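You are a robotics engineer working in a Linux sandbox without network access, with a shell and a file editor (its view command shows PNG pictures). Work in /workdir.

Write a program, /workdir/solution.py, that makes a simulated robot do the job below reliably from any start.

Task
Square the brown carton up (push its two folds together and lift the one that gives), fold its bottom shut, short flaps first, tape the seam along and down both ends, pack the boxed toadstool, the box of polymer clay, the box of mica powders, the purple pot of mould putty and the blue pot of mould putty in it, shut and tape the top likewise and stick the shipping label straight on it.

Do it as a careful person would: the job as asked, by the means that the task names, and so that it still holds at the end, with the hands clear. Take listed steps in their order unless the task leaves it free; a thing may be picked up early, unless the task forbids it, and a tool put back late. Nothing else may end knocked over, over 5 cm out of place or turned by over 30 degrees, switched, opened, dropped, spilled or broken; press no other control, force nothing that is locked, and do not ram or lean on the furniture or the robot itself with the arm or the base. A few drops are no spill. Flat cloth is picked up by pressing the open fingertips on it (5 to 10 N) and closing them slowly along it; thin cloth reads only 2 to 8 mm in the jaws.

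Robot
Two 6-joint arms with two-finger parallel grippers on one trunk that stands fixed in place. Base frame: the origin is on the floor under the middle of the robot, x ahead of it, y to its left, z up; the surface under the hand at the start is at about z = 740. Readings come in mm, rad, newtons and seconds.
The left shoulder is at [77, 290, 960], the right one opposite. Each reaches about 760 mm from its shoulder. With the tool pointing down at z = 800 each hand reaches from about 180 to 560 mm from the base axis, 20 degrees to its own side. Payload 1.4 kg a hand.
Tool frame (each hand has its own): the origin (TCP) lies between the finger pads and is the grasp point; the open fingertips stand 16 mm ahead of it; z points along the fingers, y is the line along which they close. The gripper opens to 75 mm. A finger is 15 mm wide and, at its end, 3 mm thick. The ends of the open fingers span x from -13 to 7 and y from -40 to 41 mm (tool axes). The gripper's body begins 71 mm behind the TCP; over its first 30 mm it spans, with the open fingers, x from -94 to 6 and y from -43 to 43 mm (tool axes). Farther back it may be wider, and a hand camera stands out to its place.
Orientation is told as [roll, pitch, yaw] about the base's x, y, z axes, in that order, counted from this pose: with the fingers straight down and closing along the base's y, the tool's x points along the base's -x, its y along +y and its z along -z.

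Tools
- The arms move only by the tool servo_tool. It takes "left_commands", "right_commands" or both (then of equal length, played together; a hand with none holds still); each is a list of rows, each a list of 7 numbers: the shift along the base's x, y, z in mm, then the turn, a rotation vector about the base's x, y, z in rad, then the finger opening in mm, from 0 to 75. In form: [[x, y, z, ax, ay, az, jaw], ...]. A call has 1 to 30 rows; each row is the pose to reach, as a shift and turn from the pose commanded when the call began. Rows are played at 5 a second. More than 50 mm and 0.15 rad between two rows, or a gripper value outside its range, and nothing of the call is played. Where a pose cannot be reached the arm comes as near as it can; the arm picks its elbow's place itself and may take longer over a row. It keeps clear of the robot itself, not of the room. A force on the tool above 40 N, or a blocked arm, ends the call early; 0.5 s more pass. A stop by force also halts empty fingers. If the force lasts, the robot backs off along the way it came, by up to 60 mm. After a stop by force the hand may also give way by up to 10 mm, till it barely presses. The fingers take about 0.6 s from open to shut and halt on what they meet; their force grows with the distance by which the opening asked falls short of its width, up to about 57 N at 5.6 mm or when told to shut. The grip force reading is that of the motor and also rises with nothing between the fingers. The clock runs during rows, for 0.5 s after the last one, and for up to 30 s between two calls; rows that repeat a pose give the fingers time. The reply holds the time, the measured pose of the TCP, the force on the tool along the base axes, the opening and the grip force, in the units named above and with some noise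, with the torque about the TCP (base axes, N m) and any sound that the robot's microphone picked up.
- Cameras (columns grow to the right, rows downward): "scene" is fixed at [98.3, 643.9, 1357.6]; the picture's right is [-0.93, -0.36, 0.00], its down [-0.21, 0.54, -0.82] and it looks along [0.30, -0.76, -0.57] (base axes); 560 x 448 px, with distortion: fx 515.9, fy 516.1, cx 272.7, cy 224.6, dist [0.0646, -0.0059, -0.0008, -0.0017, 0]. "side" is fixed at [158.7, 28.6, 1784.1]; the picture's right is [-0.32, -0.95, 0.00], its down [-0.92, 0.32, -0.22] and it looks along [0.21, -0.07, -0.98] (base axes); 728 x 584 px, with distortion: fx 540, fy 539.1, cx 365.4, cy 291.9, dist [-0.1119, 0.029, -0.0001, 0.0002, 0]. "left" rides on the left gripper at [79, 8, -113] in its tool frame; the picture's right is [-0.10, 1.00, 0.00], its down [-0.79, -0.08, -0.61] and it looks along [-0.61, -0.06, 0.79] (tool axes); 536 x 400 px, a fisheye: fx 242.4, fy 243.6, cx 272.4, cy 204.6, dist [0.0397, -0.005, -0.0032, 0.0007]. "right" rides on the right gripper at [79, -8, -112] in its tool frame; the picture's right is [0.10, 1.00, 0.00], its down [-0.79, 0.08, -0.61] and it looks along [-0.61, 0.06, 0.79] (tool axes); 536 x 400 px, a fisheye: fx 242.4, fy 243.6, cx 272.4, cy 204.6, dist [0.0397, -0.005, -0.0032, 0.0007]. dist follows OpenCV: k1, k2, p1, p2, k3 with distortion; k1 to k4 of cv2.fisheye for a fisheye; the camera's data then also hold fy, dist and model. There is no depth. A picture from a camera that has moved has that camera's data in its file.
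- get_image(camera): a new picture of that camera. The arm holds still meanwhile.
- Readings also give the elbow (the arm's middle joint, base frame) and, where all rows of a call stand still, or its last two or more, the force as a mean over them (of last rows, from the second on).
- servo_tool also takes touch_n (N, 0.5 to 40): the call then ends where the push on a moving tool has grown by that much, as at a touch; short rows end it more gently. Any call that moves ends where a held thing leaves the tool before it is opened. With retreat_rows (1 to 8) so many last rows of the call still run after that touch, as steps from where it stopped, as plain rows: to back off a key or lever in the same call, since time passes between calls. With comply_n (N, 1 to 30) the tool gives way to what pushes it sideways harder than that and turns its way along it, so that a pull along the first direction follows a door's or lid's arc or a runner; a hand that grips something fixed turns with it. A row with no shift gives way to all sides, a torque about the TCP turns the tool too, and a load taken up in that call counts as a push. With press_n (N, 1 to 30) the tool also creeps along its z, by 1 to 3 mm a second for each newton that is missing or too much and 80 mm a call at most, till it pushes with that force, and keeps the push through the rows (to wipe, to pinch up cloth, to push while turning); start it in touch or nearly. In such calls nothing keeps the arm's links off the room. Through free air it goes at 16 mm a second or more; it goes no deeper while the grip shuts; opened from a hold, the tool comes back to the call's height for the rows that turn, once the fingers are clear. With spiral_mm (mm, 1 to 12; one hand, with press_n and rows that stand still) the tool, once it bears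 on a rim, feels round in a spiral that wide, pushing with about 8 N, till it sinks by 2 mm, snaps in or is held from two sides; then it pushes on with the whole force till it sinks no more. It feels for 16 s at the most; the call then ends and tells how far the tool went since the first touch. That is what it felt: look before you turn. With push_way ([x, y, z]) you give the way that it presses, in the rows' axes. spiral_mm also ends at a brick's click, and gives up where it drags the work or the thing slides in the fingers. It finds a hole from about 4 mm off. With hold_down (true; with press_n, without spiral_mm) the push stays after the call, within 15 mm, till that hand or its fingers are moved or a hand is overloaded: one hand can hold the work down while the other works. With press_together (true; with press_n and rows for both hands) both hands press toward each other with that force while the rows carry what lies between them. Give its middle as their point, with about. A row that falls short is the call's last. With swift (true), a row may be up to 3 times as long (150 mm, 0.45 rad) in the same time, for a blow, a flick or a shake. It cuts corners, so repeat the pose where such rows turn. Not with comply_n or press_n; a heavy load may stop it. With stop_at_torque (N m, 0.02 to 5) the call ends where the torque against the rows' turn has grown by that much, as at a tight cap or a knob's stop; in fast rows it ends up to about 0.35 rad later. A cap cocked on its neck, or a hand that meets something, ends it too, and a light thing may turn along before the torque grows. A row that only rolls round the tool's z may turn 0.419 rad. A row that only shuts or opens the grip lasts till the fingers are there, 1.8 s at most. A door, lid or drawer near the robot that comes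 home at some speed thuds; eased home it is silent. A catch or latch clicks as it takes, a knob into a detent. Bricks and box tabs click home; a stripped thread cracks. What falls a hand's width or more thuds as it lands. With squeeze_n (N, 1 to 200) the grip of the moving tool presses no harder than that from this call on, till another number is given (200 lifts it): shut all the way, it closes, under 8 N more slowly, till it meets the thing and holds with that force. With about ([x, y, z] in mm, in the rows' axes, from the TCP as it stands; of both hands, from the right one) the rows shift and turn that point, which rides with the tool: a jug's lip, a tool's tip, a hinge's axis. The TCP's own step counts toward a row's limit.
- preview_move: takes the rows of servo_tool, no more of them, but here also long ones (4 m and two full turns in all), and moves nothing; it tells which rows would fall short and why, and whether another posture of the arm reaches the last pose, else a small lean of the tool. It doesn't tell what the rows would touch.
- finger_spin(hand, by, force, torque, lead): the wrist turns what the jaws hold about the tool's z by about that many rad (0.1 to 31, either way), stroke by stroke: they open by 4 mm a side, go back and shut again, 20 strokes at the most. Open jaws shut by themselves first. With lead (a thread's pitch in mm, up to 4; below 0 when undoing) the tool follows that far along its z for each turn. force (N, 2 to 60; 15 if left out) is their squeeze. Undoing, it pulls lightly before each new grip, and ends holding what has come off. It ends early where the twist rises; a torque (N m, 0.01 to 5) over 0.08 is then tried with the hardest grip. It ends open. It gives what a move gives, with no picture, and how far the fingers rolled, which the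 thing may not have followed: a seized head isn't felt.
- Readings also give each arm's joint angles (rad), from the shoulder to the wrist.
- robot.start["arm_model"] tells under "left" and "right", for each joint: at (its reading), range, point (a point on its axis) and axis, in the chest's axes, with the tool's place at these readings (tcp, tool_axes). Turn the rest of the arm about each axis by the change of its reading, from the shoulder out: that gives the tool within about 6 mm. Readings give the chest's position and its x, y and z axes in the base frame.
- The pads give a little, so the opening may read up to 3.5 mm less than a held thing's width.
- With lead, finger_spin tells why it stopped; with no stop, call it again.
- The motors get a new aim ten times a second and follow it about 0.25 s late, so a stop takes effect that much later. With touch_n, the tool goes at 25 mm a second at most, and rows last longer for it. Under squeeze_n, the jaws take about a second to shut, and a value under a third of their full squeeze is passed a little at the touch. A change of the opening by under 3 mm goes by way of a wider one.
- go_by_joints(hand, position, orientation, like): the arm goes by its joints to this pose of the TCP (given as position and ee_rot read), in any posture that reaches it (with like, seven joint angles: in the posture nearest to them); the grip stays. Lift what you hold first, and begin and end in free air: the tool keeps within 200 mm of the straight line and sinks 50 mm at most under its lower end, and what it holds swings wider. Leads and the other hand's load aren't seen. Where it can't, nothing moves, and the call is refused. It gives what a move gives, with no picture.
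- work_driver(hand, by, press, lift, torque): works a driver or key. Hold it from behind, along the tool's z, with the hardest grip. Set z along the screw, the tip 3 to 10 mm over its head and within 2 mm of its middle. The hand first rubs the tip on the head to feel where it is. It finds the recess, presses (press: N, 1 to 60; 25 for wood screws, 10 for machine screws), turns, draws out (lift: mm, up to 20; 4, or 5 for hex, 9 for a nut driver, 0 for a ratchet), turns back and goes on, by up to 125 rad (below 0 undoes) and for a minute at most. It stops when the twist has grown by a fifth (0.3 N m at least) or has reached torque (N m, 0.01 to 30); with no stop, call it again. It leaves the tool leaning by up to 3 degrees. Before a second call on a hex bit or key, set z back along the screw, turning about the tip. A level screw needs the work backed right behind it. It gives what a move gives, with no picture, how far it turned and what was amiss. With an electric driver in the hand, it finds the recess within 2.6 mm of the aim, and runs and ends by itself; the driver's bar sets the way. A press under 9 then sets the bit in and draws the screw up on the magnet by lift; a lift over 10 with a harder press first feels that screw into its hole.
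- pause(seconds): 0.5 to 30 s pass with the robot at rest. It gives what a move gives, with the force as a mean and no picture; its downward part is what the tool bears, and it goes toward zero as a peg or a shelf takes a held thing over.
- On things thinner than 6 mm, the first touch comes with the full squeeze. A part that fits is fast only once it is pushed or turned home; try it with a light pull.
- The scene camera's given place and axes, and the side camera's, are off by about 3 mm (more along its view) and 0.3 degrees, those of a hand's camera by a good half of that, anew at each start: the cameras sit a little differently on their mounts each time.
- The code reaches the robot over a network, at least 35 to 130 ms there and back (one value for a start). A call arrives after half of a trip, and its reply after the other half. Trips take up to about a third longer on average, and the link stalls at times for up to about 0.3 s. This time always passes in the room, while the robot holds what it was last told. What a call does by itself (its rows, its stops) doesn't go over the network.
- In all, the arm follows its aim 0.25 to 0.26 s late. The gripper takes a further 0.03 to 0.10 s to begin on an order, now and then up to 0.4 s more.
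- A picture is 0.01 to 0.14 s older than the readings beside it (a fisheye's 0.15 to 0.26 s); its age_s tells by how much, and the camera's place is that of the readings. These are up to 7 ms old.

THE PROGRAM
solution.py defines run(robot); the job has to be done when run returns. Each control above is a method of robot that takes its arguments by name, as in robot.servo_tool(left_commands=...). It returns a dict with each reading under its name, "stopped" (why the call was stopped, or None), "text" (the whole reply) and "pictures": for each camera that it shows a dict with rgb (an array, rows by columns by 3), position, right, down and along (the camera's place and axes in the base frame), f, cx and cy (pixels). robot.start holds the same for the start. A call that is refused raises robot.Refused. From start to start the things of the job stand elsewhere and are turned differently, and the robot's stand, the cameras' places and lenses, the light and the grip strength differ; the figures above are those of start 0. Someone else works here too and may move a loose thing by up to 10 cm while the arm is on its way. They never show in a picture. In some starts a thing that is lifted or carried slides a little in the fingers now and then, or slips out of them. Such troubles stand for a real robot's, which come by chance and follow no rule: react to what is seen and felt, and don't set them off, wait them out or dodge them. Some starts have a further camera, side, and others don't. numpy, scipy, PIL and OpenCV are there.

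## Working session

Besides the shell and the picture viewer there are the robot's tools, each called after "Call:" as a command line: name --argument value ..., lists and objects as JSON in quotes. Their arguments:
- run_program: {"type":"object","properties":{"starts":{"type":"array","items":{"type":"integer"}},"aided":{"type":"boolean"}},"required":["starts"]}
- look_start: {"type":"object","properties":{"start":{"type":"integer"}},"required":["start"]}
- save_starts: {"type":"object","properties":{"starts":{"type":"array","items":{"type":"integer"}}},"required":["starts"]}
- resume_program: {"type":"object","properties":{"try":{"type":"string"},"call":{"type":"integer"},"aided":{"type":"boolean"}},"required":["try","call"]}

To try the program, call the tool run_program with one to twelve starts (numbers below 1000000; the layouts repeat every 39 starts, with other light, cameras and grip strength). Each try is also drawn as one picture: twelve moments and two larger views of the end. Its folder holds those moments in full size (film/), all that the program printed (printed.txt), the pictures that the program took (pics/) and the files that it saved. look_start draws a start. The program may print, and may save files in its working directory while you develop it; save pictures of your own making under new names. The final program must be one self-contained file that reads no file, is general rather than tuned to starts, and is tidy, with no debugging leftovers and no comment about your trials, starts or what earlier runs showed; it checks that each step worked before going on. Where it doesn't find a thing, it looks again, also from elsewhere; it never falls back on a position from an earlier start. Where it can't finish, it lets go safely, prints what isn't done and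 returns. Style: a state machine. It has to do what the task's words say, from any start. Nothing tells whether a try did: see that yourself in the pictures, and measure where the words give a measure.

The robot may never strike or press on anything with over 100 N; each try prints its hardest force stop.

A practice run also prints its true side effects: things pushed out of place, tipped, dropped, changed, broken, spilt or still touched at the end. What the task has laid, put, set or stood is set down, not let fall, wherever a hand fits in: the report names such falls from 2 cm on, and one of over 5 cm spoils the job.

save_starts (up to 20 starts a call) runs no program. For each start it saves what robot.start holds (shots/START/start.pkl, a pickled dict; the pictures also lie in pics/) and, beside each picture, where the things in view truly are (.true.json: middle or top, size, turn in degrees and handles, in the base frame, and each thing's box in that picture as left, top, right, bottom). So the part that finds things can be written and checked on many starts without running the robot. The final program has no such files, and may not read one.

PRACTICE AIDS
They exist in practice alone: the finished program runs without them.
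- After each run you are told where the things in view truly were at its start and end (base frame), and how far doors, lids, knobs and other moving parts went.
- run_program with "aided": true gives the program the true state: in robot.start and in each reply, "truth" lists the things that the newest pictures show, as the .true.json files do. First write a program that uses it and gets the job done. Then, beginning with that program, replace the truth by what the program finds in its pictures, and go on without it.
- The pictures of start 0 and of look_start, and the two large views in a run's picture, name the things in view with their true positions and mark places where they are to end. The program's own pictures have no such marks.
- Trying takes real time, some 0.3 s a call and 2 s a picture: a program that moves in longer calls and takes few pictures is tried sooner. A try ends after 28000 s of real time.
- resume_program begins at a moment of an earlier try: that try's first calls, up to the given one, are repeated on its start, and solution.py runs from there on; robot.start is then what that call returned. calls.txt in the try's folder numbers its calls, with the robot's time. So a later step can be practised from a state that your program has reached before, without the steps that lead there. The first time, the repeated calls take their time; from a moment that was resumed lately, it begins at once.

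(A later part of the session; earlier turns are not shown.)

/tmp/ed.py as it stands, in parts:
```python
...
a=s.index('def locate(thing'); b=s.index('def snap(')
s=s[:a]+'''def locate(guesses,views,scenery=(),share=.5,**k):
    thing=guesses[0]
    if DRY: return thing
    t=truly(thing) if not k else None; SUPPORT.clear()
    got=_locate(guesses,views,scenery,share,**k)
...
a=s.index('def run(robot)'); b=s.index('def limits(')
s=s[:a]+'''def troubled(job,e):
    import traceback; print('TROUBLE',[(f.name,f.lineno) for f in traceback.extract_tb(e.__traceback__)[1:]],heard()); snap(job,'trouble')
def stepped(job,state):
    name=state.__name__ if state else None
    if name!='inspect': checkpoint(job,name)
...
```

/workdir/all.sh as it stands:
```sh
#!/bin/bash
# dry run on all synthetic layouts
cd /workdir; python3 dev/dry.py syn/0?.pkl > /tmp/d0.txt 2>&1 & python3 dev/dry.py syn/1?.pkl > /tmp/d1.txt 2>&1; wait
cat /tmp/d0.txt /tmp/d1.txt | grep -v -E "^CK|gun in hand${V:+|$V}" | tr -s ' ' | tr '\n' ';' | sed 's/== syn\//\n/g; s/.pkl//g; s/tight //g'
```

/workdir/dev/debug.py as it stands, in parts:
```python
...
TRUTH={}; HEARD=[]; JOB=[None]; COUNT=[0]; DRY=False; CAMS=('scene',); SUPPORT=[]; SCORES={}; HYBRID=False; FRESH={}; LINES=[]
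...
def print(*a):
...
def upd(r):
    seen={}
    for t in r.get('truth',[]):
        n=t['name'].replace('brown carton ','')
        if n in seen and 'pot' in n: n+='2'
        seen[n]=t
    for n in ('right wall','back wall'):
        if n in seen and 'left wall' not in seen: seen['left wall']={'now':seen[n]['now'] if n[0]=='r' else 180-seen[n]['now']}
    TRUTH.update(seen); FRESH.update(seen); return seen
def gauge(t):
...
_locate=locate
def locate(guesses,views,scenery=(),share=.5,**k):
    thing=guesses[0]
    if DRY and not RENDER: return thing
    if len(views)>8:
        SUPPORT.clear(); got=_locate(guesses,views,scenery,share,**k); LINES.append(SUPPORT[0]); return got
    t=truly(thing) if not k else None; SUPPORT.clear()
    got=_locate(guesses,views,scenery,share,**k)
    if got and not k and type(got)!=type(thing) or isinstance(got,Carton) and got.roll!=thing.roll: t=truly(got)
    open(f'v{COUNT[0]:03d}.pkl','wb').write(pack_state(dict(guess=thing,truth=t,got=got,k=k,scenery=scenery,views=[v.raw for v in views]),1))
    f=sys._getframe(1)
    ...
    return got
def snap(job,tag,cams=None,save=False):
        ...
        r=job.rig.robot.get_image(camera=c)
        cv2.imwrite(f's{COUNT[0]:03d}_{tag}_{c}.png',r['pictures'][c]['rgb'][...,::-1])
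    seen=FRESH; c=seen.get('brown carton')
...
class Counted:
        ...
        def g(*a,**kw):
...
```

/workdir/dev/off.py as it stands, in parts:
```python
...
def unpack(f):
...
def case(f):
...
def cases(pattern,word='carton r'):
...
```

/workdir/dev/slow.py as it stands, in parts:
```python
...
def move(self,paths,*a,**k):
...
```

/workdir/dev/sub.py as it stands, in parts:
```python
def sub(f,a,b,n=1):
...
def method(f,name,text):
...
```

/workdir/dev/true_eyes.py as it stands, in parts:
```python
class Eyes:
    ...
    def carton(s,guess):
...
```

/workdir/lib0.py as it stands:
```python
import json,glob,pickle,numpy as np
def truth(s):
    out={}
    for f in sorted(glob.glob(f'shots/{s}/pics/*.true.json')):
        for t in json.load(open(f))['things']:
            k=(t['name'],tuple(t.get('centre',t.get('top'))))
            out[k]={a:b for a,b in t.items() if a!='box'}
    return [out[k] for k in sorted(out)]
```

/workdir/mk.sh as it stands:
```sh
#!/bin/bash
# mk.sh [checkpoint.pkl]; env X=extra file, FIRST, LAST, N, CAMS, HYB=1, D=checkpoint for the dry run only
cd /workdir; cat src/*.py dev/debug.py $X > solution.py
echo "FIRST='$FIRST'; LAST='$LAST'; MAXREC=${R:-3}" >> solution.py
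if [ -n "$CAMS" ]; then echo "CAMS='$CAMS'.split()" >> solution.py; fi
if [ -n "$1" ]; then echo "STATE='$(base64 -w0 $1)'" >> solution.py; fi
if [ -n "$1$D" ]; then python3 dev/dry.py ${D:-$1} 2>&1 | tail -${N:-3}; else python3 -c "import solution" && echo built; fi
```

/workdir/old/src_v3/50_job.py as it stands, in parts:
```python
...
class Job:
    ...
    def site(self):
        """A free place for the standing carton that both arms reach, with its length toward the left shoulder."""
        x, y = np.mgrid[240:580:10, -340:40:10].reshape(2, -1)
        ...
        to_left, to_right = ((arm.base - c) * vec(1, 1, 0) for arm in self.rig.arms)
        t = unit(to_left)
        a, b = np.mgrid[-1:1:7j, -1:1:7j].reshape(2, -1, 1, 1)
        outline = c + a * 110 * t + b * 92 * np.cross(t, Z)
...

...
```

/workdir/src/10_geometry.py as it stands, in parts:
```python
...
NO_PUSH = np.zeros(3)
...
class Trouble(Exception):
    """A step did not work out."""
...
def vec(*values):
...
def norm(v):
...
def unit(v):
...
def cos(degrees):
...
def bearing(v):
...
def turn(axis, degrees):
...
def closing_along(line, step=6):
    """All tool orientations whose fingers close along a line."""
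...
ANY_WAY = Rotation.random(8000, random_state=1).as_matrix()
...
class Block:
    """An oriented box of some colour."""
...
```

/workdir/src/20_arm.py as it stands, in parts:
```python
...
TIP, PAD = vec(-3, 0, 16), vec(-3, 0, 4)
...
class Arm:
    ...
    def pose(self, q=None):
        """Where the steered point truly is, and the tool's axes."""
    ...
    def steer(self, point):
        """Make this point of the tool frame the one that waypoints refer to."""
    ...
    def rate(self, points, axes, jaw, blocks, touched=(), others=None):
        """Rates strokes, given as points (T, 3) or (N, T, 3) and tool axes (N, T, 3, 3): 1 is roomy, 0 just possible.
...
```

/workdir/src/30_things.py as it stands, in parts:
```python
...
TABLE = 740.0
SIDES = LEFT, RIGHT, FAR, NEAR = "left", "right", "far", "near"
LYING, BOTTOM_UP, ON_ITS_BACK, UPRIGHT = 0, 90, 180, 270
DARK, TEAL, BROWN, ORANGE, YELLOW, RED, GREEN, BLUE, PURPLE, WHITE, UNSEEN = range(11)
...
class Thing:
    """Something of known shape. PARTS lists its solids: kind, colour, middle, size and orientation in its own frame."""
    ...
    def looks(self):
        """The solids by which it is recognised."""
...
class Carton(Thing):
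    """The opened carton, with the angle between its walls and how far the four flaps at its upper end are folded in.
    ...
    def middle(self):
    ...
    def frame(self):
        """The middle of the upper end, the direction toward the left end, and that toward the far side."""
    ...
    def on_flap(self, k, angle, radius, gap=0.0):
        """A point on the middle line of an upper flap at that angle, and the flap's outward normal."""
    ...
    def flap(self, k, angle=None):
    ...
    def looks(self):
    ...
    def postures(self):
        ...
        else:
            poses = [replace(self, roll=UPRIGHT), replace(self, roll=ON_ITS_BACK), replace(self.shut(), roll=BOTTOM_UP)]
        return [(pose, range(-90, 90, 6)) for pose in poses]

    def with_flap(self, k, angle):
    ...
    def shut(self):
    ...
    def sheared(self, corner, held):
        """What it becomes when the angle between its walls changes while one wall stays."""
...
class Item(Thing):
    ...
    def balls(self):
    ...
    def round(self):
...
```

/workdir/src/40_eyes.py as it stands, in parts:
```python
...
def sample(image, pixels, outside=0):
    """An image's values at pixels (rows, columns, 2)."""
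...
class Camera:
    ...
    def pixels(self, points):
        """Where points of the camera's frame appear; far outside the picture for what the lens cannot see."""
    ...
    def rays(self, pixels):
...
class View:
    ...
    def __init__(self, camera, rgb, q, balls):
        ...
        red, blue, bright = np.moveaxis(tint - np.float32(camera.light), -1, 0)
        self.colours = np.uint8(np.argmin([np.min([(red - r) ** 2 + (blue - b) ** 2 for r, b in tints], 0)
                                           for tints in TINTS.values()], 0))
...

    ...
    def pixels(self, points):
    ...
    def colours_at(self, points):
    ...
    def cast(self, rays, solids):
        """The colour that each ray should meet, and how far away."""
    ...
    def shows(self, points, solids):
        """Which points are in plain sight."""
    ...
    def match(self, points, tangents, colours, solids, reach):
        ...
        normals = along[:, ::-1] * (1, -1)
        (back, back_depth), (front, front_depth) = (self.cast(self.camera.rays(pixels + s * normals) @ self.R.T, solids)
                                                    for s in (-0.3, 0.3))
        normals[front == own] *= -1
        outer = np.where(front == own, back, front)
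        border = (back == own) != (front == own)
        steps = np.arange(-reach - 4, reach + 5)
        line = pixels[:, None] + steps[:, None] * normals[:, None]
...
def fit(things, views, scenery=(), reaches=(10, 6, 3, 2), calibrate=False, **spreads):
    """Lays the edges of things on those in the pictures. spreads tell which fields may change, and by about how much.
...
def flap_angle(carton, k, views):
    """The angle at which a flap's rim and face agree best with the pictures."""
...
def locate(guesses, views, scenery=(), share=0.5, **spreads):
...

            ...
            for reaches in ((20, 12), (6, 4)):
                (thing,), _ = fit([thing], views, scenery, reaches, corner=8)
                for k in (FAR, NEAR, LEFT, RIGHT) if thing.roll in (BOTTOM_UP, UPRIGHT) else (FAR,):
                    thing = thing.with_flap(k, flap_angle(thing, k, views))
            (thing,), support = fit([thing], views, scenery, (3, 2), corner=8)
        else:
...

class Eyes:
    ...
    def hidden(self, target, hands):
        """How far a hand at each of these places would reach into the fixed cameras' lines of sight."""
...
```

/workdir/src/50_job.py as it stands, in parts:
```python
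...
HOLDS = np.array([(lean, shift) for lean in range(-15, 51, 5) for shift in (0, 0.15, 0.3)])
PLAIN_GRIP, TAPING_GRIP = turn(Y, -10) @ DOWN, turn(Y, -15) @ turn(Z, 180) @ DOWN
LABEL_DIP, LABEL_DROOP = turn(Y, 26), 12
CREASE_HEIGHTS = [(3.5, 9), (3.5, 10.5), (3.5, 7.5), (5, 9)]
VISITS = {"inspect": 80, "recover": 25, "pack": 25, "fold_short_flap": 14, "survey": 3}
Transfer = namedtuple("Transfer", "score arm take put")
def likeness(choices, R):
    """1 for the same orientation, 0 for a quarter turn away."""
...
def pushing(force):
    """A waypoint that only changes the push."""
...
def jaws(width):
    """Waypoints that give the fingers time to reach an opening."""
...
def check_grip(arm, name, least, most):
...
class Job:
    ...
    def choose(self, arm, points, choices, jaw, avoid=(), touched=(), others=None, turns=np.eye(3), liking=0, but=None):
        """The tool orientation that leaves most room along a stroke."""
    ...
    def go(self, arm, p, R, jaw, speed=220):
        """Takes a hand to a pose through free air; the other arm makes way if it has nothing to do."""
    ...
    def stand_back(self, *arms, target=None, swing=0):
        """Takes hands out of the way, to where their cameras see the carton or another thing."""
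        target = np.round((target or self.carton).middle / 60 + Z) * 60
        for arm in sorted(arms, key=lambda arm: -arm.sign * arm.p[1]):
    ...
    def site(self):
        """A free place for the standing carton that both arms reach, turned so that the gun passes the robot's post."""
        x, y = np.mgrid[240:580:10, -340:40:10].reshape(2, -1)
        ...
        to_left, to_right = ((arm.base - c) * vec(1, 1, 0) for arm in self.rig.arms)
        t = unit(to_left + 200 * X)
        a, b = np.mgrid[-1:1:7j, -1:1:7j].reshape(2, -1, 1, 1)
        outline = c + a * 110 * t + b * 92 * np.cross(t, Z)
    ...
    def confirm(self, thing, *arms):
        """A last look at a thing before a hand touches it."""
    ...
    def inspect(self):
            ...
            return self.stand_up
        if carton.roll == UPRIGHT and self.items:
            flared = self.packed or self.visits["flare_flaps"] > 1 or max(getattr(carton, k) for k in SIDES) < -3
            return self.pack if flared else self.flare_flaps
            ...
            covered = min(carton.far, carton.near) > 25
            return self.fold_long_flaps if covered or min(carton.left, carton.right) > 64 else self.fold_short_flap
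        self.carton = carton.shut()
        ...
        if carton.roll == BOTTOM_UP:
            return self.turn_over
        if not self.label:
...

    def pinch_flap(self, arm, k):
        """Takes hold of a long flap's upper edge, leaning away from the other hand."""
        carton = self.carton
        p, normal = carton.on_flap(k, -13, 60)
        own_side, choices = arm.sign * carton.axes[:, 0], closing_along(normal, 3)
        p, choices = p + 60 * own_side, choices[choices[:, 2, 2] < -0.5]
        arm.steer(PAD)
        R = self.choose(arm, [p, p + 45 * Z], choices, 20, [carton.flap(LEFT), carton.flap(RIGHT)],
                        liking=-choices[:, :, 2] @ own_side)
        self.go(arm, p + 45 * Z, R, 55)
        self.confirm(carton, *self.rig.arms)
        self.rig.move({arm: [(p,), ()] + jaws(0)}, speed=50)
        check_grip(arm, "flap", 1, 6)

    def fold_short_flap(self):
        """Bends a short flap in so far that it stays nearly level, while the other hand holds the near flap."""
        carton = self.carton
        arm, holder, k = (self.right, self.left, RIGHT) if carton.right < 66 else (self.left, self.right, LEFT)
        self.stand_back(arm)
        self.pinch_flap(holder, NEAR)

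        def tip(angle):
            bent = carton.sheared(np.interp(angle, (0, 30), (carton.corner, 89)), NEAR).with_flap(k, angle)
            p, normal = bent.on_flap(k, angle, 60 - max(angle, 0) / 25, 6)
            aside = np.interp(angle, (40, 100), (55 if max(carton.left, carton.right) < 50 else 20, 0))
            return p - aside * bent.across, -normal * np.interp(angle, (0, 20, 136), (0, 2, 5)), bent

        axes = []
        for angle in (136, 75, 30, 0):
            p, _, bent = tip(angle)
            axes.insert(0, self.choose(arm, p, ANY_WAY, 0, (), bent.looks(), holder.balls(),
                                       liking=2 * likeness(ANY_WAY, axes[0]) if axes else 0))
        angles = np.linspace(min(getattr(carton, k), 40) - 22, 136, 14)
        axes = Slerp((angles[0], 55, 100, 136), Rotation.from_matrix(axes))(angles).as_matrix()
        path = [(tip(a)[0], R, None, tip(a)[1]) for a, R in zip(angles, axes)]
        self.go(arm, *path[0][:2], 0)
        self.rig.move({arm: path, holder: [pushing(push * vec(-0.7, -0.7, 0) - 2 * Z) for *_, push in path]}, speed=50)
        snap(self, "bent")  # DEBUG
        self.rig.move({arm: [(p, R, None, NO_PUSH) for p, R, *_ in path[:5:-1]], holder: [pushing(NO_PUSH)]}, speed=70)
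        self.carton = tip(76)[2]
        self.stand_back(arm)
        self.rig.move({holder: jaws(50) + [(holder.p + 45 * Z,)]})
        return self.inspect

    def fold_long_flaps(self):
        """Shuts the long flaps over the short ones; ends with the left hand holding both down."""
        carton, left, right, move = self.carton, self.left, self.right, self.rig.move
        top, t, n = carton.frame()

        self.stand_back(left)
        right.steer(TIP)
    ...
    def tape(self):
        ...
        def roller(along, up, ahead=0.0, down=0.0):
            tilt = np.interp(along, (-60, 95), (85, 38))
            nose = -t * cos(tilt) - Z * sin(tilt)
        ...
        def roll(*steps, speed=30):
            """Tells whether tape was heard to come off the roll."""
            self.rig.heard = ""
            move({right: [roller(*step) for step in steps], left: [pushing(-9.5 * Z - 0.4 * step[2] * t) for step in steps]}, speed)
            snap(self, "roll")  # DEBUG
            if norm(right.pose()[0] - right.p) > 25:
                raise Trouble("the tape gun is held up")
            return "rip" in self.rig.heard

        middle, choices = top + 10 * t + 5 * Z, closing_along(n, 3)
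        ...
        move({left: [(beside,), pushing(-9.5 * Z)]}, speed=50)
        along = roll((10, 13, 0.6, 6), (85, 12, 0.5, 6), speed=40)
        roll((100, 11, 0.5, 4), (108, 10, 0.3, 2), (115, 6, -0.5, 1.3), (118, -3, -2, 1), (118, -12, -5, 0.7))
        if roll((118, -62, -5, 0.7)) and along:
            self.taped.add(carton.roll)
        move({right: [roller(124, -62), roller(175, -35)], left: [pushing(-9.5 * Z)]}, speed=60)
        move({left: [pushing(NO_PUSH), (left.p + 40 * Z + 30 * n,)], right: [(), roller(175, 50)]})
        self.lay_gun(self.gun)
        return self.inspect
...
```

View /tmp/m.png

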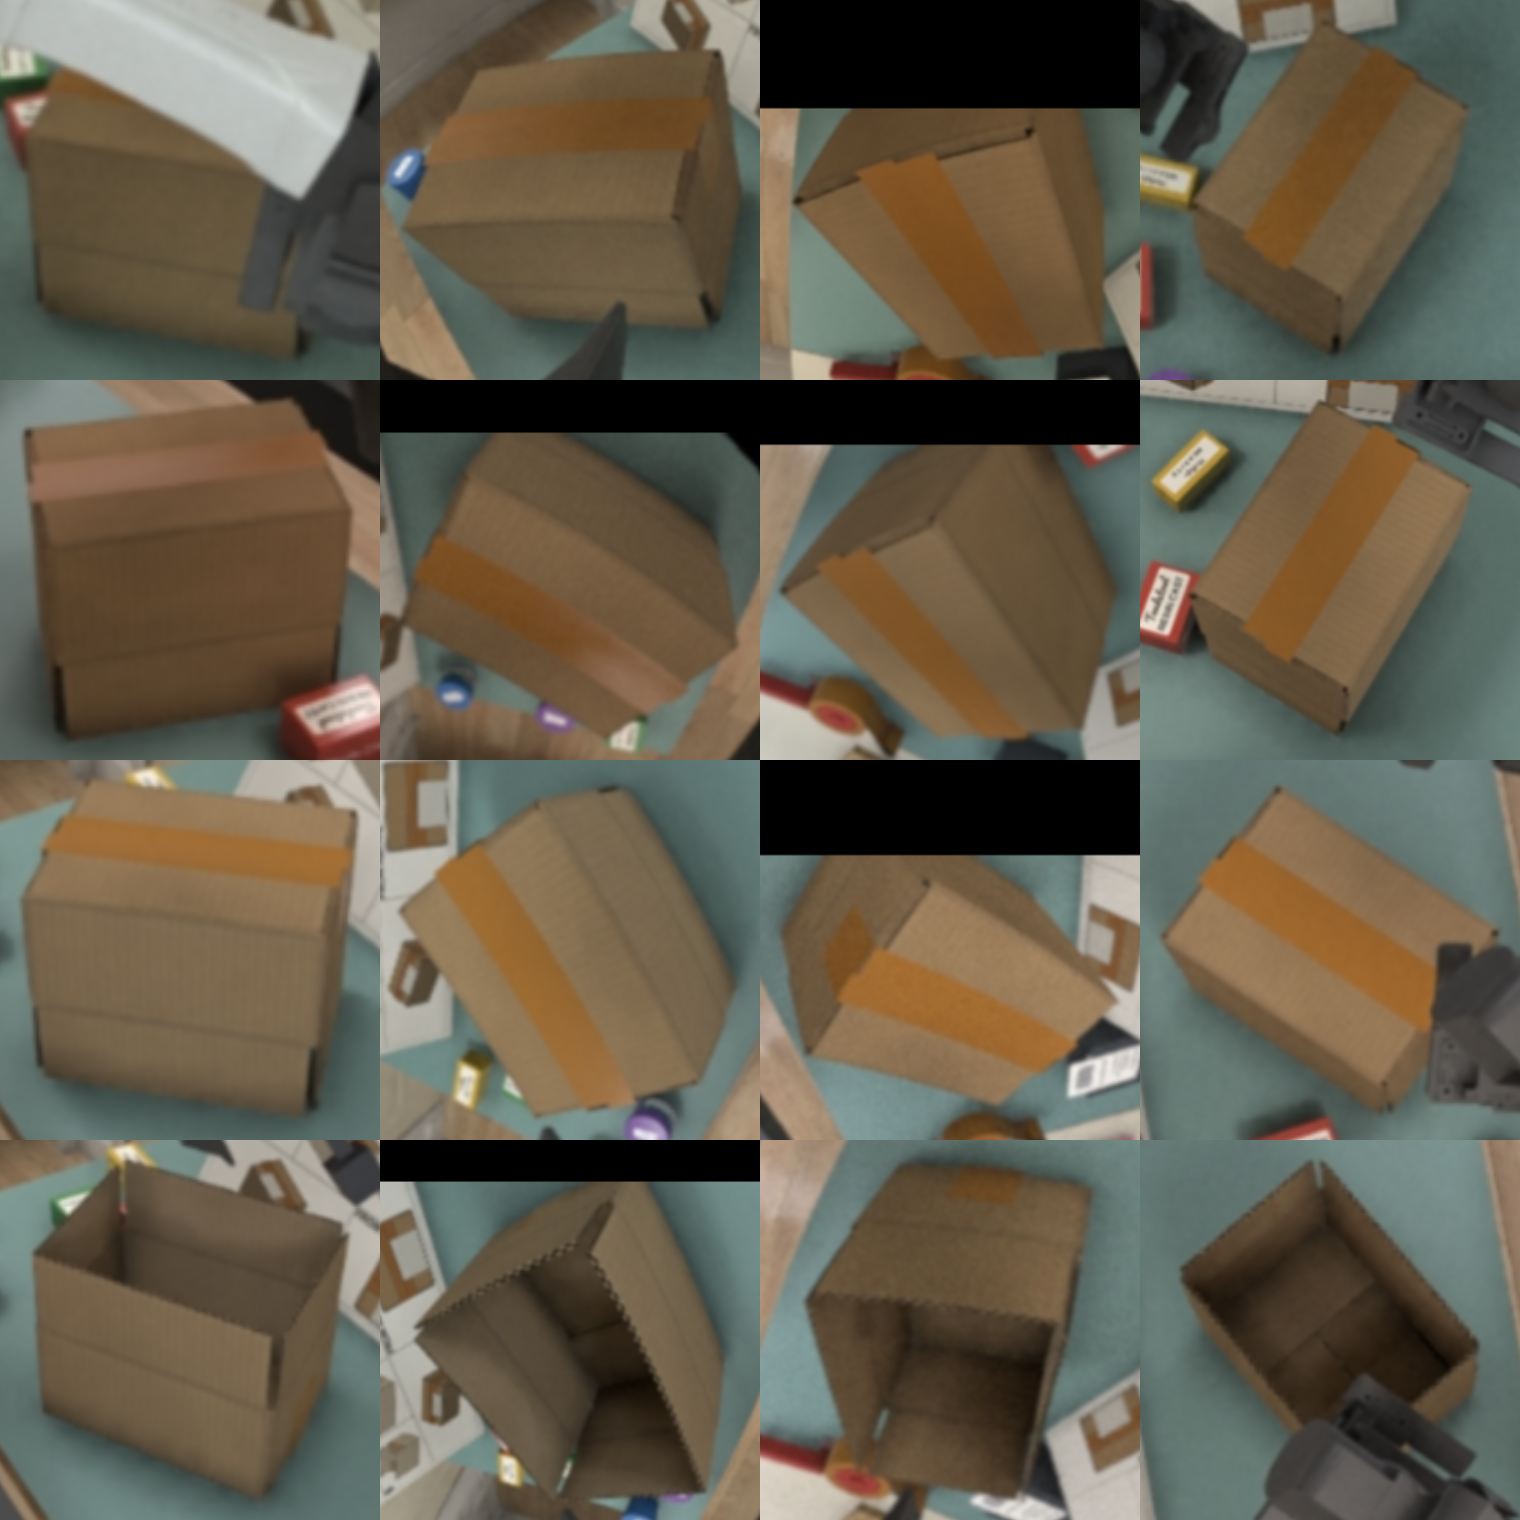

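```bash
cd /workdir && python3 - <<'E'
import sys; sys.path.insert(0,'dev')
from sub import *
sub('40','''        self.colours = np.uint8(np.argmin(''','''        self.warmth = red - blue
        self.colours = np.uint8(np.argmin(''')
sub('40','''        (back, back_depth), (front, front_depth) = (self.cast(self.camera.rays(pixels + s * normals) @ self.R.T, solids)
                                                    for s in (-0.3, 0.3))
        normals[front == own] *= -1
        outer = np.where(front == own, back, front)
        border = (back == own) != (front == own)
''','''
        def expected(aside):
            return self.cast(self.camera.rays(pixels + aside * normals) @ self.R.T, solids)[0]

        back, front = expected(-0.3), expected(0.3)
        normals[front == own] *= -1
        outer = np.where(front == own, back, front)
        border = ((back == own) != (front == own)) & (expected(2) != own) & (expected(4) != own)
''')
sub('40','''def locate(''','''def tape_on(carton, points, views):
    """How much warmer in tint the carton is at each point than to both sides of it; not a number where it is hidden."""
    points = points + vec(-8, 8, -48, 48)[:, None, None] * carton.across
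    seen, excess = [], []
    for view in views:
        warmth = sample(view.warmth, view.pixels(points))
        seen.append(np.all([view.shows(row, carton.looks()) for row in points], 0))
        excess.append(np.clip(warmth[:2].min(0) - warmth[2:].max(0), -0.1, 0.4))
    return np.ma.array(excess, mask=~np.array(seen)).mean(0).filled(np.nan)


def locate(''')
E
cat > dev/g6.py <<'E'
from off import *
np.set_printoptions(precision=2)
rows={True:[],False:[]}
for f in list(cases('065*'))+list(cases('059*')):
    D=unpack(f); t=D['truth']
    if not isinstance(t,Carton) or t.roll not in(90,270) or not D['got']: continue
    D=case(f); g=D['got']; shut=min(t.far,t.near)>85 and norm(t.origin-g.origin)<20
    c=replace(g.shut(),roll=t.roll if shut else 90); top,T,n=c.frame()
    P=top+np.outer((-92,-80,-68,68,80,92),T)+3*Z
    V=D['views']; a=tape_on(c,P,V); b=tape_on(c,P,[v for v in V if v.camera.name!='side'])
    E=np.array([top+s*110*T-d*Z for s in(-1,1) for d in (20,40)])
    sc=lambda a:np.nanmin(np.nanmean(a.reshape(2,3),1))
    if shut: print(f[18:-4],len(V),'%.2f %.2f'%(sc(a),sc(b)),tape_on(c,E,V))
    else: rows[False].append((round(sc(a),2),round(sc(b),2),f[18:-4]))
print(len(rows[False]),*['%.2f %.2f %s;'%r for r in sorted(rows[False],key=lambda r:-np.nan_to_num(max(r[:2])))[:6]])
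E
python3 dev/g6.py 2>&1 | grep -v -i "warn\|sc=" | paste - - 
```

```text
start0/v027 3 -0.02 -0.03 [-0.04 -0.06   nan   nan]	start1/v042 3 -0.04 -0.04 [-0.02  0.01   nan   nan]
start1/v052 4 0.22 0.22 [0.04 0.03 0.25 0.37]	start1/v055 4 0.21 0.21 [-0.01  0.01  0.37  0.4 ]
start1/v064 4 0.18 0.11 [-0.05 -0.02  0.37  0.4 ]	start12/v052 3 -0.03 -0.03 [-0.06 -0.06   nan   nan]
start12/v061 4 0.23 0.14 [ 0.02  0.01 -0.01 -0.  ]	start12/v070 4 0.23 0.14 [ 0.03  0.02 -0.01  0.01]
start12/v073 4 0.23 0.15 [ 0.04  0.02 -0.    0.01]	start12/v080 4 0.23 0.14 [ 0.03  0.03 -0.01 -0.  ]
start12/v083 4 0.23 0.14 [ 0.03  0.02 -0.02 -0.01]	start12/v090 4 0.23 0.14 [ 0.03  0.02 -0.01 -0.  ]
start17/v027 3 -0.05 -0.05 [-0.    0.01   nan   nan]	start17/v037 4 0.36 0.35 [-0.1  -0.08  0.09  0.02]
start17/v046 4 0.38 0.38 [-0.1  -0.07  0.01 -0.  ]	start17/v056 4 0.38 0.38 [-0.1 -0.1  0.4  0.4]
start17/v057 4 0.40 nan [0.4  0.16 0.22 0.21]	start3/v031 3 -0.02 -0.03 [-0.1 -0.1  nan  nan]
start3/v041 4 0.23 0.17 [-0.1 -0.1 -0.  -0. ]	start3/v051 4 0.23 0.17 [-0.1  -0.1  -0.01 -0.  ]
start3/v054 4 0.23 0.17 [ 0.02 -0.1  -0.   -0.  ]	start3/v065 4 0.23 0.17 [ 0.   -0.1  -0.01 -0.01]
start3/v068 4 0.25 0.20 [  nan   nan  0.01 -0.01]	start3/v076 4 0.18 0.07 [  nan   nan -0.   -0.01]
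start3/v086 4 0.23 0.17 [  nan   nan -0.   -0.02]	start3/v095 4 0.18 0.07 [  nan   nan -0.02 -0.  ]
start6/v028 3 -0.02 -0.02 [ 0.  0. nan nan]	start6/v038 4 0.38 0.38 [ 0.06  0.06 -0.01 -0.01]
start6/v047 4 0.33 0.30 [ 0.05  0.08 -0.   -0.01]	start6/v050 4 0.33 0.29 [ 0.04  0.07 -0.02 -0.02]
start6/v057 4 0.33 0.30 [ 0.05  0.09 -0.01 -0.03]	start6/v060 4 0.33 0.29 [ 0.04  0.08  0.   -0.01]
start6/v067 4 0.33 0.30 [ 0.06  0.06 -0.02 -0.03]	start6/v070 4 0.33 0.30 [ 0.03  0.08 -0.01  0.  ]
start6/v077 4 0.33 0.29 [ 0.06  0.07 -0.02 -0.03]	Traceback (most recent call last):
  File "/workdir/dev/g6.py", line 5, in <module>	    D=unpack(f); t=D['truth']
  File "/workdir/dev/off.py", line 50, in unpack	    return U(io.BytesIO(zlib.decompress(open(f,'rb').read()))).load()
           ~~~~~~~~~~~~~~~~~~~~~~~~~~~~~~~~~~~~~~~~~~~~~~~~~~~~~~~~^^	AttributeError: 'Load' object has no attribute '__dict__'. Did you mean: '__dir__'?
```

```bash
cd /workdir && python3 - <<'E'
import sys; sys.path.insert(0,'dev')
from sub import *
method('40','tape_on','''
def tape_on(carton, points, normal, views):
    """How much warmer in tint a face of the carton is at some points than to both sides; None if they are hidden."""
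    rows = points + vec(-8, 8, -45, 45)[:, None, None] * carton.across
    warmths = [sample(view.warmth, view.pixels(rows)) for view in views if unit(view.p - points[0]) @ normal > 0.25
               and (view.colours_at(rows) != UNSEEN).all()]
    return max((np.median(warmth[:2].min(0) - warmth[2:].max(0)) for warmth in warmths), default=None)
''')
E
cat > dev/g6.py <<'E'
from off import *
rows=[]
F=lambda v:' '.join('  - ' if x is None else '%.2f'%x for x in v)
for f in [f for p in sys.argv[1:] for f in cases(p)]:
    D=unpack(f); t=D['truth']
    if not isinstance(t,Carton) or t.roll not in(90,270) or not D['got']: continue
    D=case(f); g=D['got']; shut=min(t.far,t.near)>85 and norm(t.origin-g.origin)<20
    c=replace(g.shut(),roll=t.roll if shut else 90); top,T,n=c.frame()
    V=D['views']; W=[v for v in V if v.camera.name!='side']
    a,b=[[tape_on(c,top+s*np.outer((68,80,92),T)+2*Z,Z,v) for s in(-1,1)] for v in(V,W)]
    e=[tape_on(c,top+s*109*T-np.outer((20,30,40),Z),s*T,V) for s in(-1,1)]
    if shut: print(f[23:-4],len(V),F(a),'|',F(b),'|',F(e))
    else: rows.append((min(x or 0 for x in a),F(a),f[23:-4]))
print(len(rows),*['%.2f %s %s;'%r for r in sorted(rows)[::-1][:6]])
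E
python3 dev/g6.py '065*' 2>&1 | paste - - 
```

```text
0/v027 3 -0.02   -  | -0.02   -  |   -    - 	1/v042 3 -0.02   -  | -0.02   -  |   -    - 
1/v052 4 0.43 0.60 | 0.43 0.60 |   -  0.39	1/v055 4 0.47 0.62 | 0.47 0.62 |   -  0.60
1/v064 4 0.52 0.61 | 0.52 0.61 |   -  0.47	12/v052 3 -0.02   -  | -0.02   -  |   -    - 
12/v061 4 0.57 0.55 | 0.50 0.21 |   -  -0.00	12/v070 4 0.58 0.55 | 0.53 0.22 |   -  -0.01
12/v073 4 0.59 0.54 | 0.50 0.22 |   -  -0.00	12/v080 4 0.59 0.54 | 0.53 0.22 |   -  -0.02
12/v083 4 0.60 0.55 | 0.51 0.20 |   -  -0.02	12/v090 4 0.58 0.53 | 0.53 0.21 |   -  -0.00
17/v027 3 -0.02   -  | -0.02   -  |   -    - 	17/v037 4 0.59 0.61 | 0.55 0.53 |   -  -0.01
17/v046 4 0.60 0.59 | 0.57 0.59 |   -  -0.01	17/v056 4 0.63 0.60 | 0.56 0.60 |   -  0.52
17/v057 4 0.61 0.61 |   -    -  | 0.43 0.60	3/v031 3 -0.02   -  | -0.02   -  |   -    - 
3/v041 4 0.53 0.58 | 0.53 0.50 |   -    - 	3/v051 4 0.53 0.58 | 0.52 0.49 |   -    - 
3/v054 4 0.53 0.58 | 0.53 0.53 |   -  -0.01	3/v065 4 0.47 0.59 | 0.47 0.59 |   -  -0.00
3/v068 4 0.48 0.59 | 0.48 0.59 |   -  -0.00	3/v076 4 0.56 0.61 | 0.55 0.07 |   -  -0.01
3/v086 4 0.51 0.64 | 0.51 0.64 |   -  -0.03	3/v095 4 0.56 0.60 | 0.54 0.07 |   -  -0.00
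6/v028 3 -0.02   -  | -0.02   -  |   -    - 	6/v038 4 0.53 0.59 | 0.53 0.55 |   -  -0.01
6/v047 4 0.45 0.62 | 0.44 0.52 |   -  -0.01	6/v050 4 0.47 0.59 | 0.43 0.52 |   -  -0.03
6/v057 4 0.43 0.58 | 0.43 0.54 |   -  -0.03	6/v060 4 0.47 0.59 | 0.44 0.53 |   -  -0.01
6/v067 4 0.47 0.58 | 0.45 0.53 |   -  -0.01	6/v070 4 0.46 0.56 | 0.42 0.52 |   -  -0.01
6/v077 4 0.46 0.60 | 0.42 0.54 |   -  -0.03	72 0.06 0.06 0.06 6/v017; 0.05 0.07 0.05 0/v013; 0.03 0.03 0.04 6/v014; 0.02 0.02 0.02 17/v078; 0.01 0.01 0.09 3/v014; 0.01 0.01 0.01 17/v071;
```

```bash
cd /workdir && cp -r src old/src_v4 && python3 - <<'E'
import sys; sys.path.insert(0,'dev')
from sub import *
method('40','tape_on','''
def tape_shows(carton, views):
    """Whether the carton's upper end is warmer in tint along its middle than to both sides."""
    top, t, n = carton.frame()
    excess = 0
    for end in (-t, t):
        rows = top + np.outer((68, 80, 92), end) + vec(-8, 8, -45, 45)[:, None, None] * n
        warmths = [sample(view.warmth, view.pixels(rows)) for view in views if (view.colours_at(rows) != UNSEEN).all()]
        excess += max((np.median(warmth[:2].min(0) - warmth[2:].max(0)) for warmth in warmths), default=0)
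    return excess > 0.3


def with_flaps_as_seen(carton, views):
    """Open and upright or shut and bottom up, a carton has the same outline; the tape tells them apart."""
    if carton.roll in (LYING, ON_ITS_BACK):
        return carton.with_flap(FAR, flap_angle(carton, FAR, views))
    for shut in (carton.shut(), replace(carton.shut(), roll=BOTTOM_UP)):
        if tape_shows(shut, views):
            return shut
    for k in (FAR, NEAR, LEFT, RIGHT):
        carton = carton.with_flap(k, flap_angle(carton, k, views))
    return carton
''')
sub('40','''                (thing,), _ = fit([thing], views, scenery, reaches, corner=8)
                for k in (FAR, NEAR, LEFT, RIGHT) if thing.roll in (BOTTOM_UP, UPRIGHT) else (FAR,):
                    thing = thing.with_flap(k, flap_angle(thing, k, views))
''','''                thing = with_flaps_as_seen(fit([thing], views, scenery, reaches, corner=8)[0][0], views)
''')
sub('30',"poses = [replace(self, roll=UPRIGHT), replace(self, roll=ON_ITS_BACK), replace(self.shut(), roll=BOTTOM_UP)]","poses = [replace(self, roll=UPRIGHT), replace(self, roll=ON_ITS_BACK)]")
sub('50','t = unit(to_left + 200 * X)\n','t = unit(to_left + 10 * X)\n')
sub('50',"turned so that the gun passes the robot's post.","with its length toward the left shoulder.")
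sub('50','t = unit(to_left + 10 * X)\n','t = unit(to_left)\n')
sub('50','np.round((target or self.carton).middle / 60 + Z) * 60','np.round((target or self.carton).middle / 40 + 0.3 * Z) * 40')
sub('50','turn(Y, -15) @ turn(Z, 180)','turn(Y, -27) @ turn(Z, 180)')
method('50','pinch_flap','''
    def pinch_flap(self, arm, k):
        """Takes hold of an open flap's upper edge, leaning away from the other hand."""
        carton = self.carton
        p, normal = carton.on_flap(k, getattr(carton, k), 60)
        own_side, choices = arm.sign * carton.axes[:, 0], closing_along(normal, 3)
        p, choices = p + 60 * own_side * (k == NEAR), choices[choices[:, 2, 2] < -0.5]
        arm.steer(PAD)
        R = self.choose(arm, [p, p + 45 * Z], choices, 20, [carton.flap(j) for j in SIDES if j != k],
                        liking=-choices[:, :, 2] @ (own_side + 0.3 * Z))
        self.go(arm, p + 45 * Z, R, 55)
        self.confirm(carton, *self.rig.arms)
        self.rig.move({arm: [(p,), ()] + jaws(0)}, speed=50)
        check_grip(arm, "flap", 1, 6)
''')
method('50','fold_short_flap','''
    def fold_short_flap(self):
        """Bends a short flap in so far that it stays nearly level.

        The other hand keeps the carton square by the opposite flap or, once that is folded, by the near one."""
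        carton = self.carton
        arm, holder, k = (self.right, self.left, RIGHT) if carton.right < 64 else (self.left, self.right, LEFT)
        held = LEFT if k == RIGHT and carton.left < 15 else NEAR
        self.stand_back(arm)
        self.pinch_flap(holder, held)

        def tip(angle):
            bent = carton.sheared(np.interp(angle, (0, 25), (carton.corner, 90)), held).with_flap(k, angle)
            p, normal = bent.on_flap(k, angle, 60 - max(angle, 0) / 25, 6)
            aside = np.interp(angle, (50, 100), (25, 0)) * (held == NEAR)
            return p - aside * bent.across, -normal * np.interp(angle, (0, 20, 136), (0, 2, 5)), bent

        axes = []
        for angle in (136, 75, 30, 0):
            p, _, bent = tip(angle)
            axes.insert(0, self.choose(arm, p, ANY_WAY, 0, (), bent.looks(), holder.balls(),
                                       liking=2 * likeness(ANY_WAY, axes[0]) if axes else 0))
        angles = np.linspace(min(getattr(carton, k), 40) - 22, 136, 14)
        axes = Slerp((angles[0], 55, 100, 136), Rotation.from_matrix(axes))(angles).as_matrix()
        points, pushes, bents = zip(*map(tip, angles))
        self.go(arm, points[0], axes[0], 0)
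        self.rig.move({arm: [(p, R, None, push) for p, R, push in zip(points, axes, pushes)],
                       holder: [(None, turn(Z, (bent.corner - carton.corner) * (held == LEFT)) @ holder.R, None,
                                 push * vec(-0.7, -0.7, 0) - 2 * Z) for bent, push in zip(bents, pushes)]}, speed=50)
        snap(self, "bent")  # DEBUG
        self.rig.move({arm: [(p, R, None, NO_PUSH) for p, R in zip(points, axes)][:5:-1], holder: [pushing(NO_PUSH)]}, speed=70)
        self.carton = tip(76)[2]
        self.stand_back(arm)
        self.rig.move({holder: jaws(50) + [(holder.p + 45 * Z,)]})
        return self.inspect
''')
sub('50','(-60, 95), (85, 38))','(-60, 95, 130, 165), (85, 41, 41, 55))')
sub('50','''            """Tells whether tape was heard to come off the roll."""''','''            """Tells whether the roller got there and tape was heard to come off the roll."""''')
sub('50','''            snap(self, "roll")  # DEBUG
            if norm(right.pose()[0] - right.p) > 25:
                raise Trouble("the tape gun is held up")
            return "rip" in self.rig.heard
''','''            snap(self, "roll%d,%d,%d" % tuple(np.array([t, n, Z]) @ (right.pose()[0] - top)))  # DEBUG
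            return "rip" in self.rig.heard and norm(right.pose()[0] - right.p) < 18
''')
sub('50','''        along = roll((10, 13, 0.6, 6), (85, 12, 0.5, 6), speed=40)
        roll((100, 11, 0.5, 4), (108, 10, 0.3, 2), (115, 6, -0.5, 1.3), (118, -3, -2, 1), (118, -12, -5, 0.7))
        if roll((118, -62, -5, 0.7)) and along:
            self.taped.add(carton.roll)
        move({right: [roller(124, -62), roller(175, -35)], left: [pushing(-9.5 * Z)]}, speed=60)
        move({left: [pushing(NO_PUSH), (left.p + 40 * Z + 30 * n,)], right: [(), roller(175, 50)]})
''','''        along = roll((10, 13, 0.6, 6), (85, 12, 0.5, 6), (97, 12, 0.5, 5), speed=40)
        roll((102, 11, 0.5, 4), (108, 10, 0.5, 1.5))
        for urge in (0.3, 1, 2, 3):
            roll((118, 4, urge, 0.7), (120, -8, urge, 0.4 + urge / 3))
            if right.pose()[0][2] < top[2] - 3:
                break
        depth = min(right.pose()[0][2] - top[2], -10)
        if roll((118, depth, -1, 1), (118, depth - 6, -5, 1), (118, -62, -5, 0.7)) and along:
            self.taped.add(carton.roll)
        move({right: [roller(124, -62), roller(165, -30), roller(165, 50)], left: [pushing(-9.5 * Z)]}, speed=60)
        move({left: [pushing(NO_PUSH), (left.p + 40 * Z + 30 * n,)]})
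''')
method('50','turn_over','''
    def convey(self, goal, *way):
        """Takes the carton between two fingertips on its end walls, and leads them through places (carton, across, up)."""
        start, paths = self.carton, {}
        middles = np.array([carton.origin + across * carton.frame()[2] + up * Z for carton, across, up in way])
        turns = np.array([turn(Z, carton.heading - start.heading) for carton, *_ in way])
        swept = Block(BROWN, start.origin, (217, 320, 580), turn(Z, start.heading))
        for arm in self.rig.arms:
            outs = arm.sign * turns @ start.axes[:, 0]
            tips = middles + 112 * outs
            arm.steer(TIP)
            R = self.choose(arm, tips, ANY_WAY, 0, turns=turns,
                            liking=arm.rate(tips[:1], ANY_WAY[:, None], 0, (), [swept]) - 0.6 * ANY_WAY[:, 2, 2])
            self.go(arm, tips[0] + 23 * outs[0], R, 0)
            paths[arm] = [(tips[0],), *[(p, M @ R, None, -4 * out) for p, M, out in zip(tips, turns, outs)],
                          (), pushing(NO_PUSH), (tips[-1] + 30 * outs[-1],)]
        self.confirm(start, *self.rig.arms)
        self.rig.move(paths, speed=30)
        self.carton = goal
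        return self.inspect

    def place_carton(self):
        """Brings the carton back to where the hands can work on it."""
        start, goal = self.carton, replace(self.carton, **self.site())
        up = start.middle[2] - TABLE + 15
        return self.convey(goal, (start, 0, up), (start, 0, up + 8), (goal, 0, up + 8), (goal, 0, up))

    def turn_over(self):
        """Lifts the carton from below and beside its middle so that it rolls over, and rolls it upright on the table."""
        start = self.carton
        goal = Carton(roll=UPRIGHT, corner=start.corner, **self.site())
        return self.convey(goal, (start, -35, 85), (start, -25, 110), (start, -10, 135), *[(start, -10, 160)] * 6,
                           (goal, -50, 160), (goal, -50, 136), (goal, 0, 130), (goal, 35, 112), (goal, 45, 88))
''')
sub('50','''        if carton.roll == UPRIGHT and self.items:
''','''        astray = norm(carton.origin - Thing(**self.site()).origin) > 45 or (
            cos(carton.heading - bearing(self.left.base - carton.origin)) < cos(7))
        if astray and carton.roll not in self.taped and self.visits["place_carton"] < 5:
            return self.place_carton
        if carton.roll == UPRIGHT and self.items:
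''')
sub('50','min(carton.left, carton.right) > 64','min(carton.left, carton.right) > 63')
sub('dev/debug.py','''    TRUTH.update(seen); FRESH''','''    for n,t in seen.items():
        if n.startswith(('box','pot','leaflet','label printer')) and 'centre' in t and t['centre'][2]<900:
            W=TRUTH.setdefault('where',{}).setdefault(n.rstrip('2'),[]); d=min([norm(vec(*t['centre'])-w) for w in W],default=0)
            if not W or d>3: W.append(vec(*t['centre']))
            if 3<d<70: HEARD.append('MOVED %s %d'%(n.split()[-1],d))
    TRUTH.update(seen); FRESH''')
sub('dev/debug.py',"f's{COUNT[0]:03d}_{tag}_{c}.png'","f's{COUNT[0]:03d}_{tag.rstrip(\"0123456789,-\")}_{c}.png'")
E
./mk.sh && V="box|pot of|in hand|The job|fold_long" ./all.sh | cut -c1-260
```

```text
built

00; park 1.39 (395,-500,0) (391,-547,15); pinch_flap 1528 left -100.68;fold_short_flap: the left hand finds no posture for its work;TROUBLE [('fold_short_flap', 1543), ('pinch_flap', 1528), ('choose', 1279)] ;time 96 cpu 1;
01; park 1.21 (504,-365,6) (458,-416,35); pinch_flap 1528 left -100.81;fold_short_flap: the left hand finds no posture for its work;TROUBLE [('fold_short_flap', 1543), ('pinch_flap', 1528), ('choose', 1279)] ;time 82 cpu 1;
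02; park 1.04 (503,-479,-5) (499,-490,30); pinch_flap 1528 left -101.09;fold_short_flap: the left hand finds no posture for its work;TROUBLE [('fold_short_flap', 1543), ('pinch_flap', 1528), ('choose', 1279)] ;time 89 cpu 0;
03; park 1.50 (403,-400,5) (392,-490,20); pinch_flap 1528 left -100.59;fold_short_flap: the left hand finds no posture for its work;TROUBLE [('fold_short_flap', 1543), ('pinch_flap', 1528), ('choose', 1279)] ;time 84 cpu 1;
04; park 1.36 (408,-421,13) (393,-444,25); pinch_flap 1528 left -100.58;fold_short_flap: the left hand finds no posture for its work;TROUBLE [('fold_short_flap', 1543), ('pinch_flap', 1528), ('choose', 1279)] ;time 88 cpu 1;
05; park 1.21 (463,-349,10) (460,-457,30); pinch_flap 1528 left -100.59;fold_short_flap: the left hand finds no posture for its work;TROUBLE [('fold_short_flap', 1543), ('pinch_flap', 1528), ('choose', 1279)] ;time 84 cpu 1;
06; park 1.20 (492,-537,15) (475,-609,20); pinch_flap 1528 left -101.52;fold_short_flap: the left hand finds no posture for its work;TROUBLE [('fold_short_flap', 1543), ('pinch_flap', 1528), ('choose', 1279)] ;time 104 cpu 1;
07; park 1.11 (347,-424,5) (339,-450,20); pinch_flap 1528 left -100.84;fold_short_flap: the left hand finds no posture for its work;TROUBLE [('fold_short_flap', 1543), ('pinch_flap', 1528), ('choose', 1279)] ;time 84 cpu 1;
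08; park 1.06 (517,-380,10) (461,-448,30); pinch_flap 1528 left -100.59;fold_short_flap: the left hand finds no posture for its work;TROUBLE [('fold_short_flap', 1543), ('pinch_flap', 1528), ('choose', 1279)] ;time 87 cpu 0;
09; park 1.02 (398,-365,25) (394,-454,20); pinch_flap 1528 left -100.59;fold_short_flap: the left hand finds no posture for its work;TROUBLE [('fold_short_flap', 1543), ('pinch_flap', 1528), ('choose', 1279)] ;time 93 cpu 1;
10; park 1.03 (451,-466,5) (419,-496,20); pinch_flap 1528 left -100.58;fold_short_flap: the left hand finds no posture for its work;TROUBLE [('fold_short_flap', 1543), ('pinch_flap', 1528), ('choose', 1279)] ;time 97 cpu 1;
11; park 1.07 (475,-485,5) (455,-495,25); pinch_flap 1528 left -100.93;fold_short_flap: the left hand finds no posture for its work;TROUBLE [('fold_short_flap', 1543), ('pinch_flap', 1528), ('choose', 1279)] ;time 84 cpu 1;
12; park 1.53 (442,-417,-10) (423,-489,25); pinch_flap 1528 left -100.59;fold_short_flap: the left hand finds no posture for its work;TROUBLE [('fold_short_flap', 1543), ('pinch_flap', 1528), ('choose', 1279)] ;time 84 cpu 1;
13; park 1.01 (501,-324,0) (473,-410,35); pinch_flap 1528 left -100.69;fold_short_flap: the left hand finds no posture for its work;TROUBLE [('fold_short_flap', 1543), ('pinch_flap', 1528), ('choose', 1279)] ;time 97 cpu 1;
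14; park 1.13 (379,-384,0) (371,-390,25); pinch_flap 1528 left -100.59;fold_short_flap: the left hand finds no posture for its work;TROUBLE [('fold_short_flap', 1543), ('pinch_flap', 1528), ('choose', 1279)] ;time 83 cpu 1;
15; park 1.08 (497,-494,10) (472,-591,20); pinch_flap 1528 left -104.62;fold_short_flap: the left hand finds no posture for its work;TROUBLE [('fold_short_flap', 1543), ('pinch_flap', 1528), ('choose', 1279)] ;time 94 cpu 1;
16; park 1.29 (448,-435,15) (435,-486,25); pinch_flap 1528 left -100.59;fold_short_flap: the left hand finds no posture for its work;TROUBLE [('fold_short_flap', 1543), ('pinch_flap', 1528), ('choose', 1279)] ;time 81 cpu 1;
17; park 1.21 (419,-481,5) (420,-588,15); pinch_flap 1528 left -102.06;fold_short_flap: the left hand finds no posture for its work;TROUBLE [('fold_short_flap', 1543), ('pinch_flap', 1528), ('choose', 1279)] ;time 96 cpu 1;
18; park 1.10 (458,-462,0) (423,-489,25); pinch_flap 1528 left -100.95;fold_short_flap: the left hand finds no posture for its work;TROUBLE [('fold_short_flap', 1543), ('pinch_flap', 1528), ('choose', 1279)] ;time 84 cpu 1;
19; park 1.14 (505,-466,5) (452,-497,25); pinch_flap 1528 left -100.92;fold_short_flap: the left hand finds no posture for its work;TROUBLE [('fold_short_flap', 1543), ('pinch_flap', 1528), ('choose', 1279)] ;time 89 cpu 1;
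```

```bash
cd /workdir && python3 - <<'E'
import sys; sys.path.insert(0,'dev')
from sub import *
sub('50','''(self.right, self.left, RIGHT) if carton.right < 64 else (self.left, self.right, LEFT)
        held = LEFT if k == RIGHT and carton.left < 15 else NEAR''','''(self.left, self.right, LEFT) if carton.left < 64 else (self.right, self.left, RIGHT)
        held = RIGHT if k == LEFT and carton.right < 15 else NEAR''')
sub('50','(held == LEFT)','(held == RIGHT)')
E
./mk.sh && V="box|pot of|in hand|The job|fold_long|park|label 0" ./all.sh | cut -c1-260
```

```text
built

00;time 908 cpu 28;
01;time 973 cpu 29;
02;time 996 cpu 29;
03;time 954 cpu 33;
04;time 984 cpu 31;
05;time 953 cpu 31;
06;time 1091 cpu 36;
07;time 901 cpu 39;
08;time 902 cpu 38;
09;time 950 cpu 34;
10;time 926 cpu 28;
11;time 965 cpu 28;
12; label 1.03 25 21 -1;time 940 cpu 32;
13;time 909 cpu 29;
14;time 938 cpu 30;
15;TROUBLE [('pack', 1893), ('way_in', 1885)] ;time 723 cpu 27;
16;time 857 cpu 30;
17;time 958 cpu 33;
18;time 957 cpu 34;
19;time 1014 cpu 39;
```

```bash
cd /workdir && R=2 RENDER=1 ./mk.sh runs/065_start3/ck_146.pkl | cut -c1-200
```

```text
CK 223 recover t=133
Not done: shutting and taping the bottom, packing the box of polymer clay, packing the boxed toadstool, packing the box of mica powders, packing the purple pot of mould putty, packing the blue pot of 
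time 133 cpu 20
```

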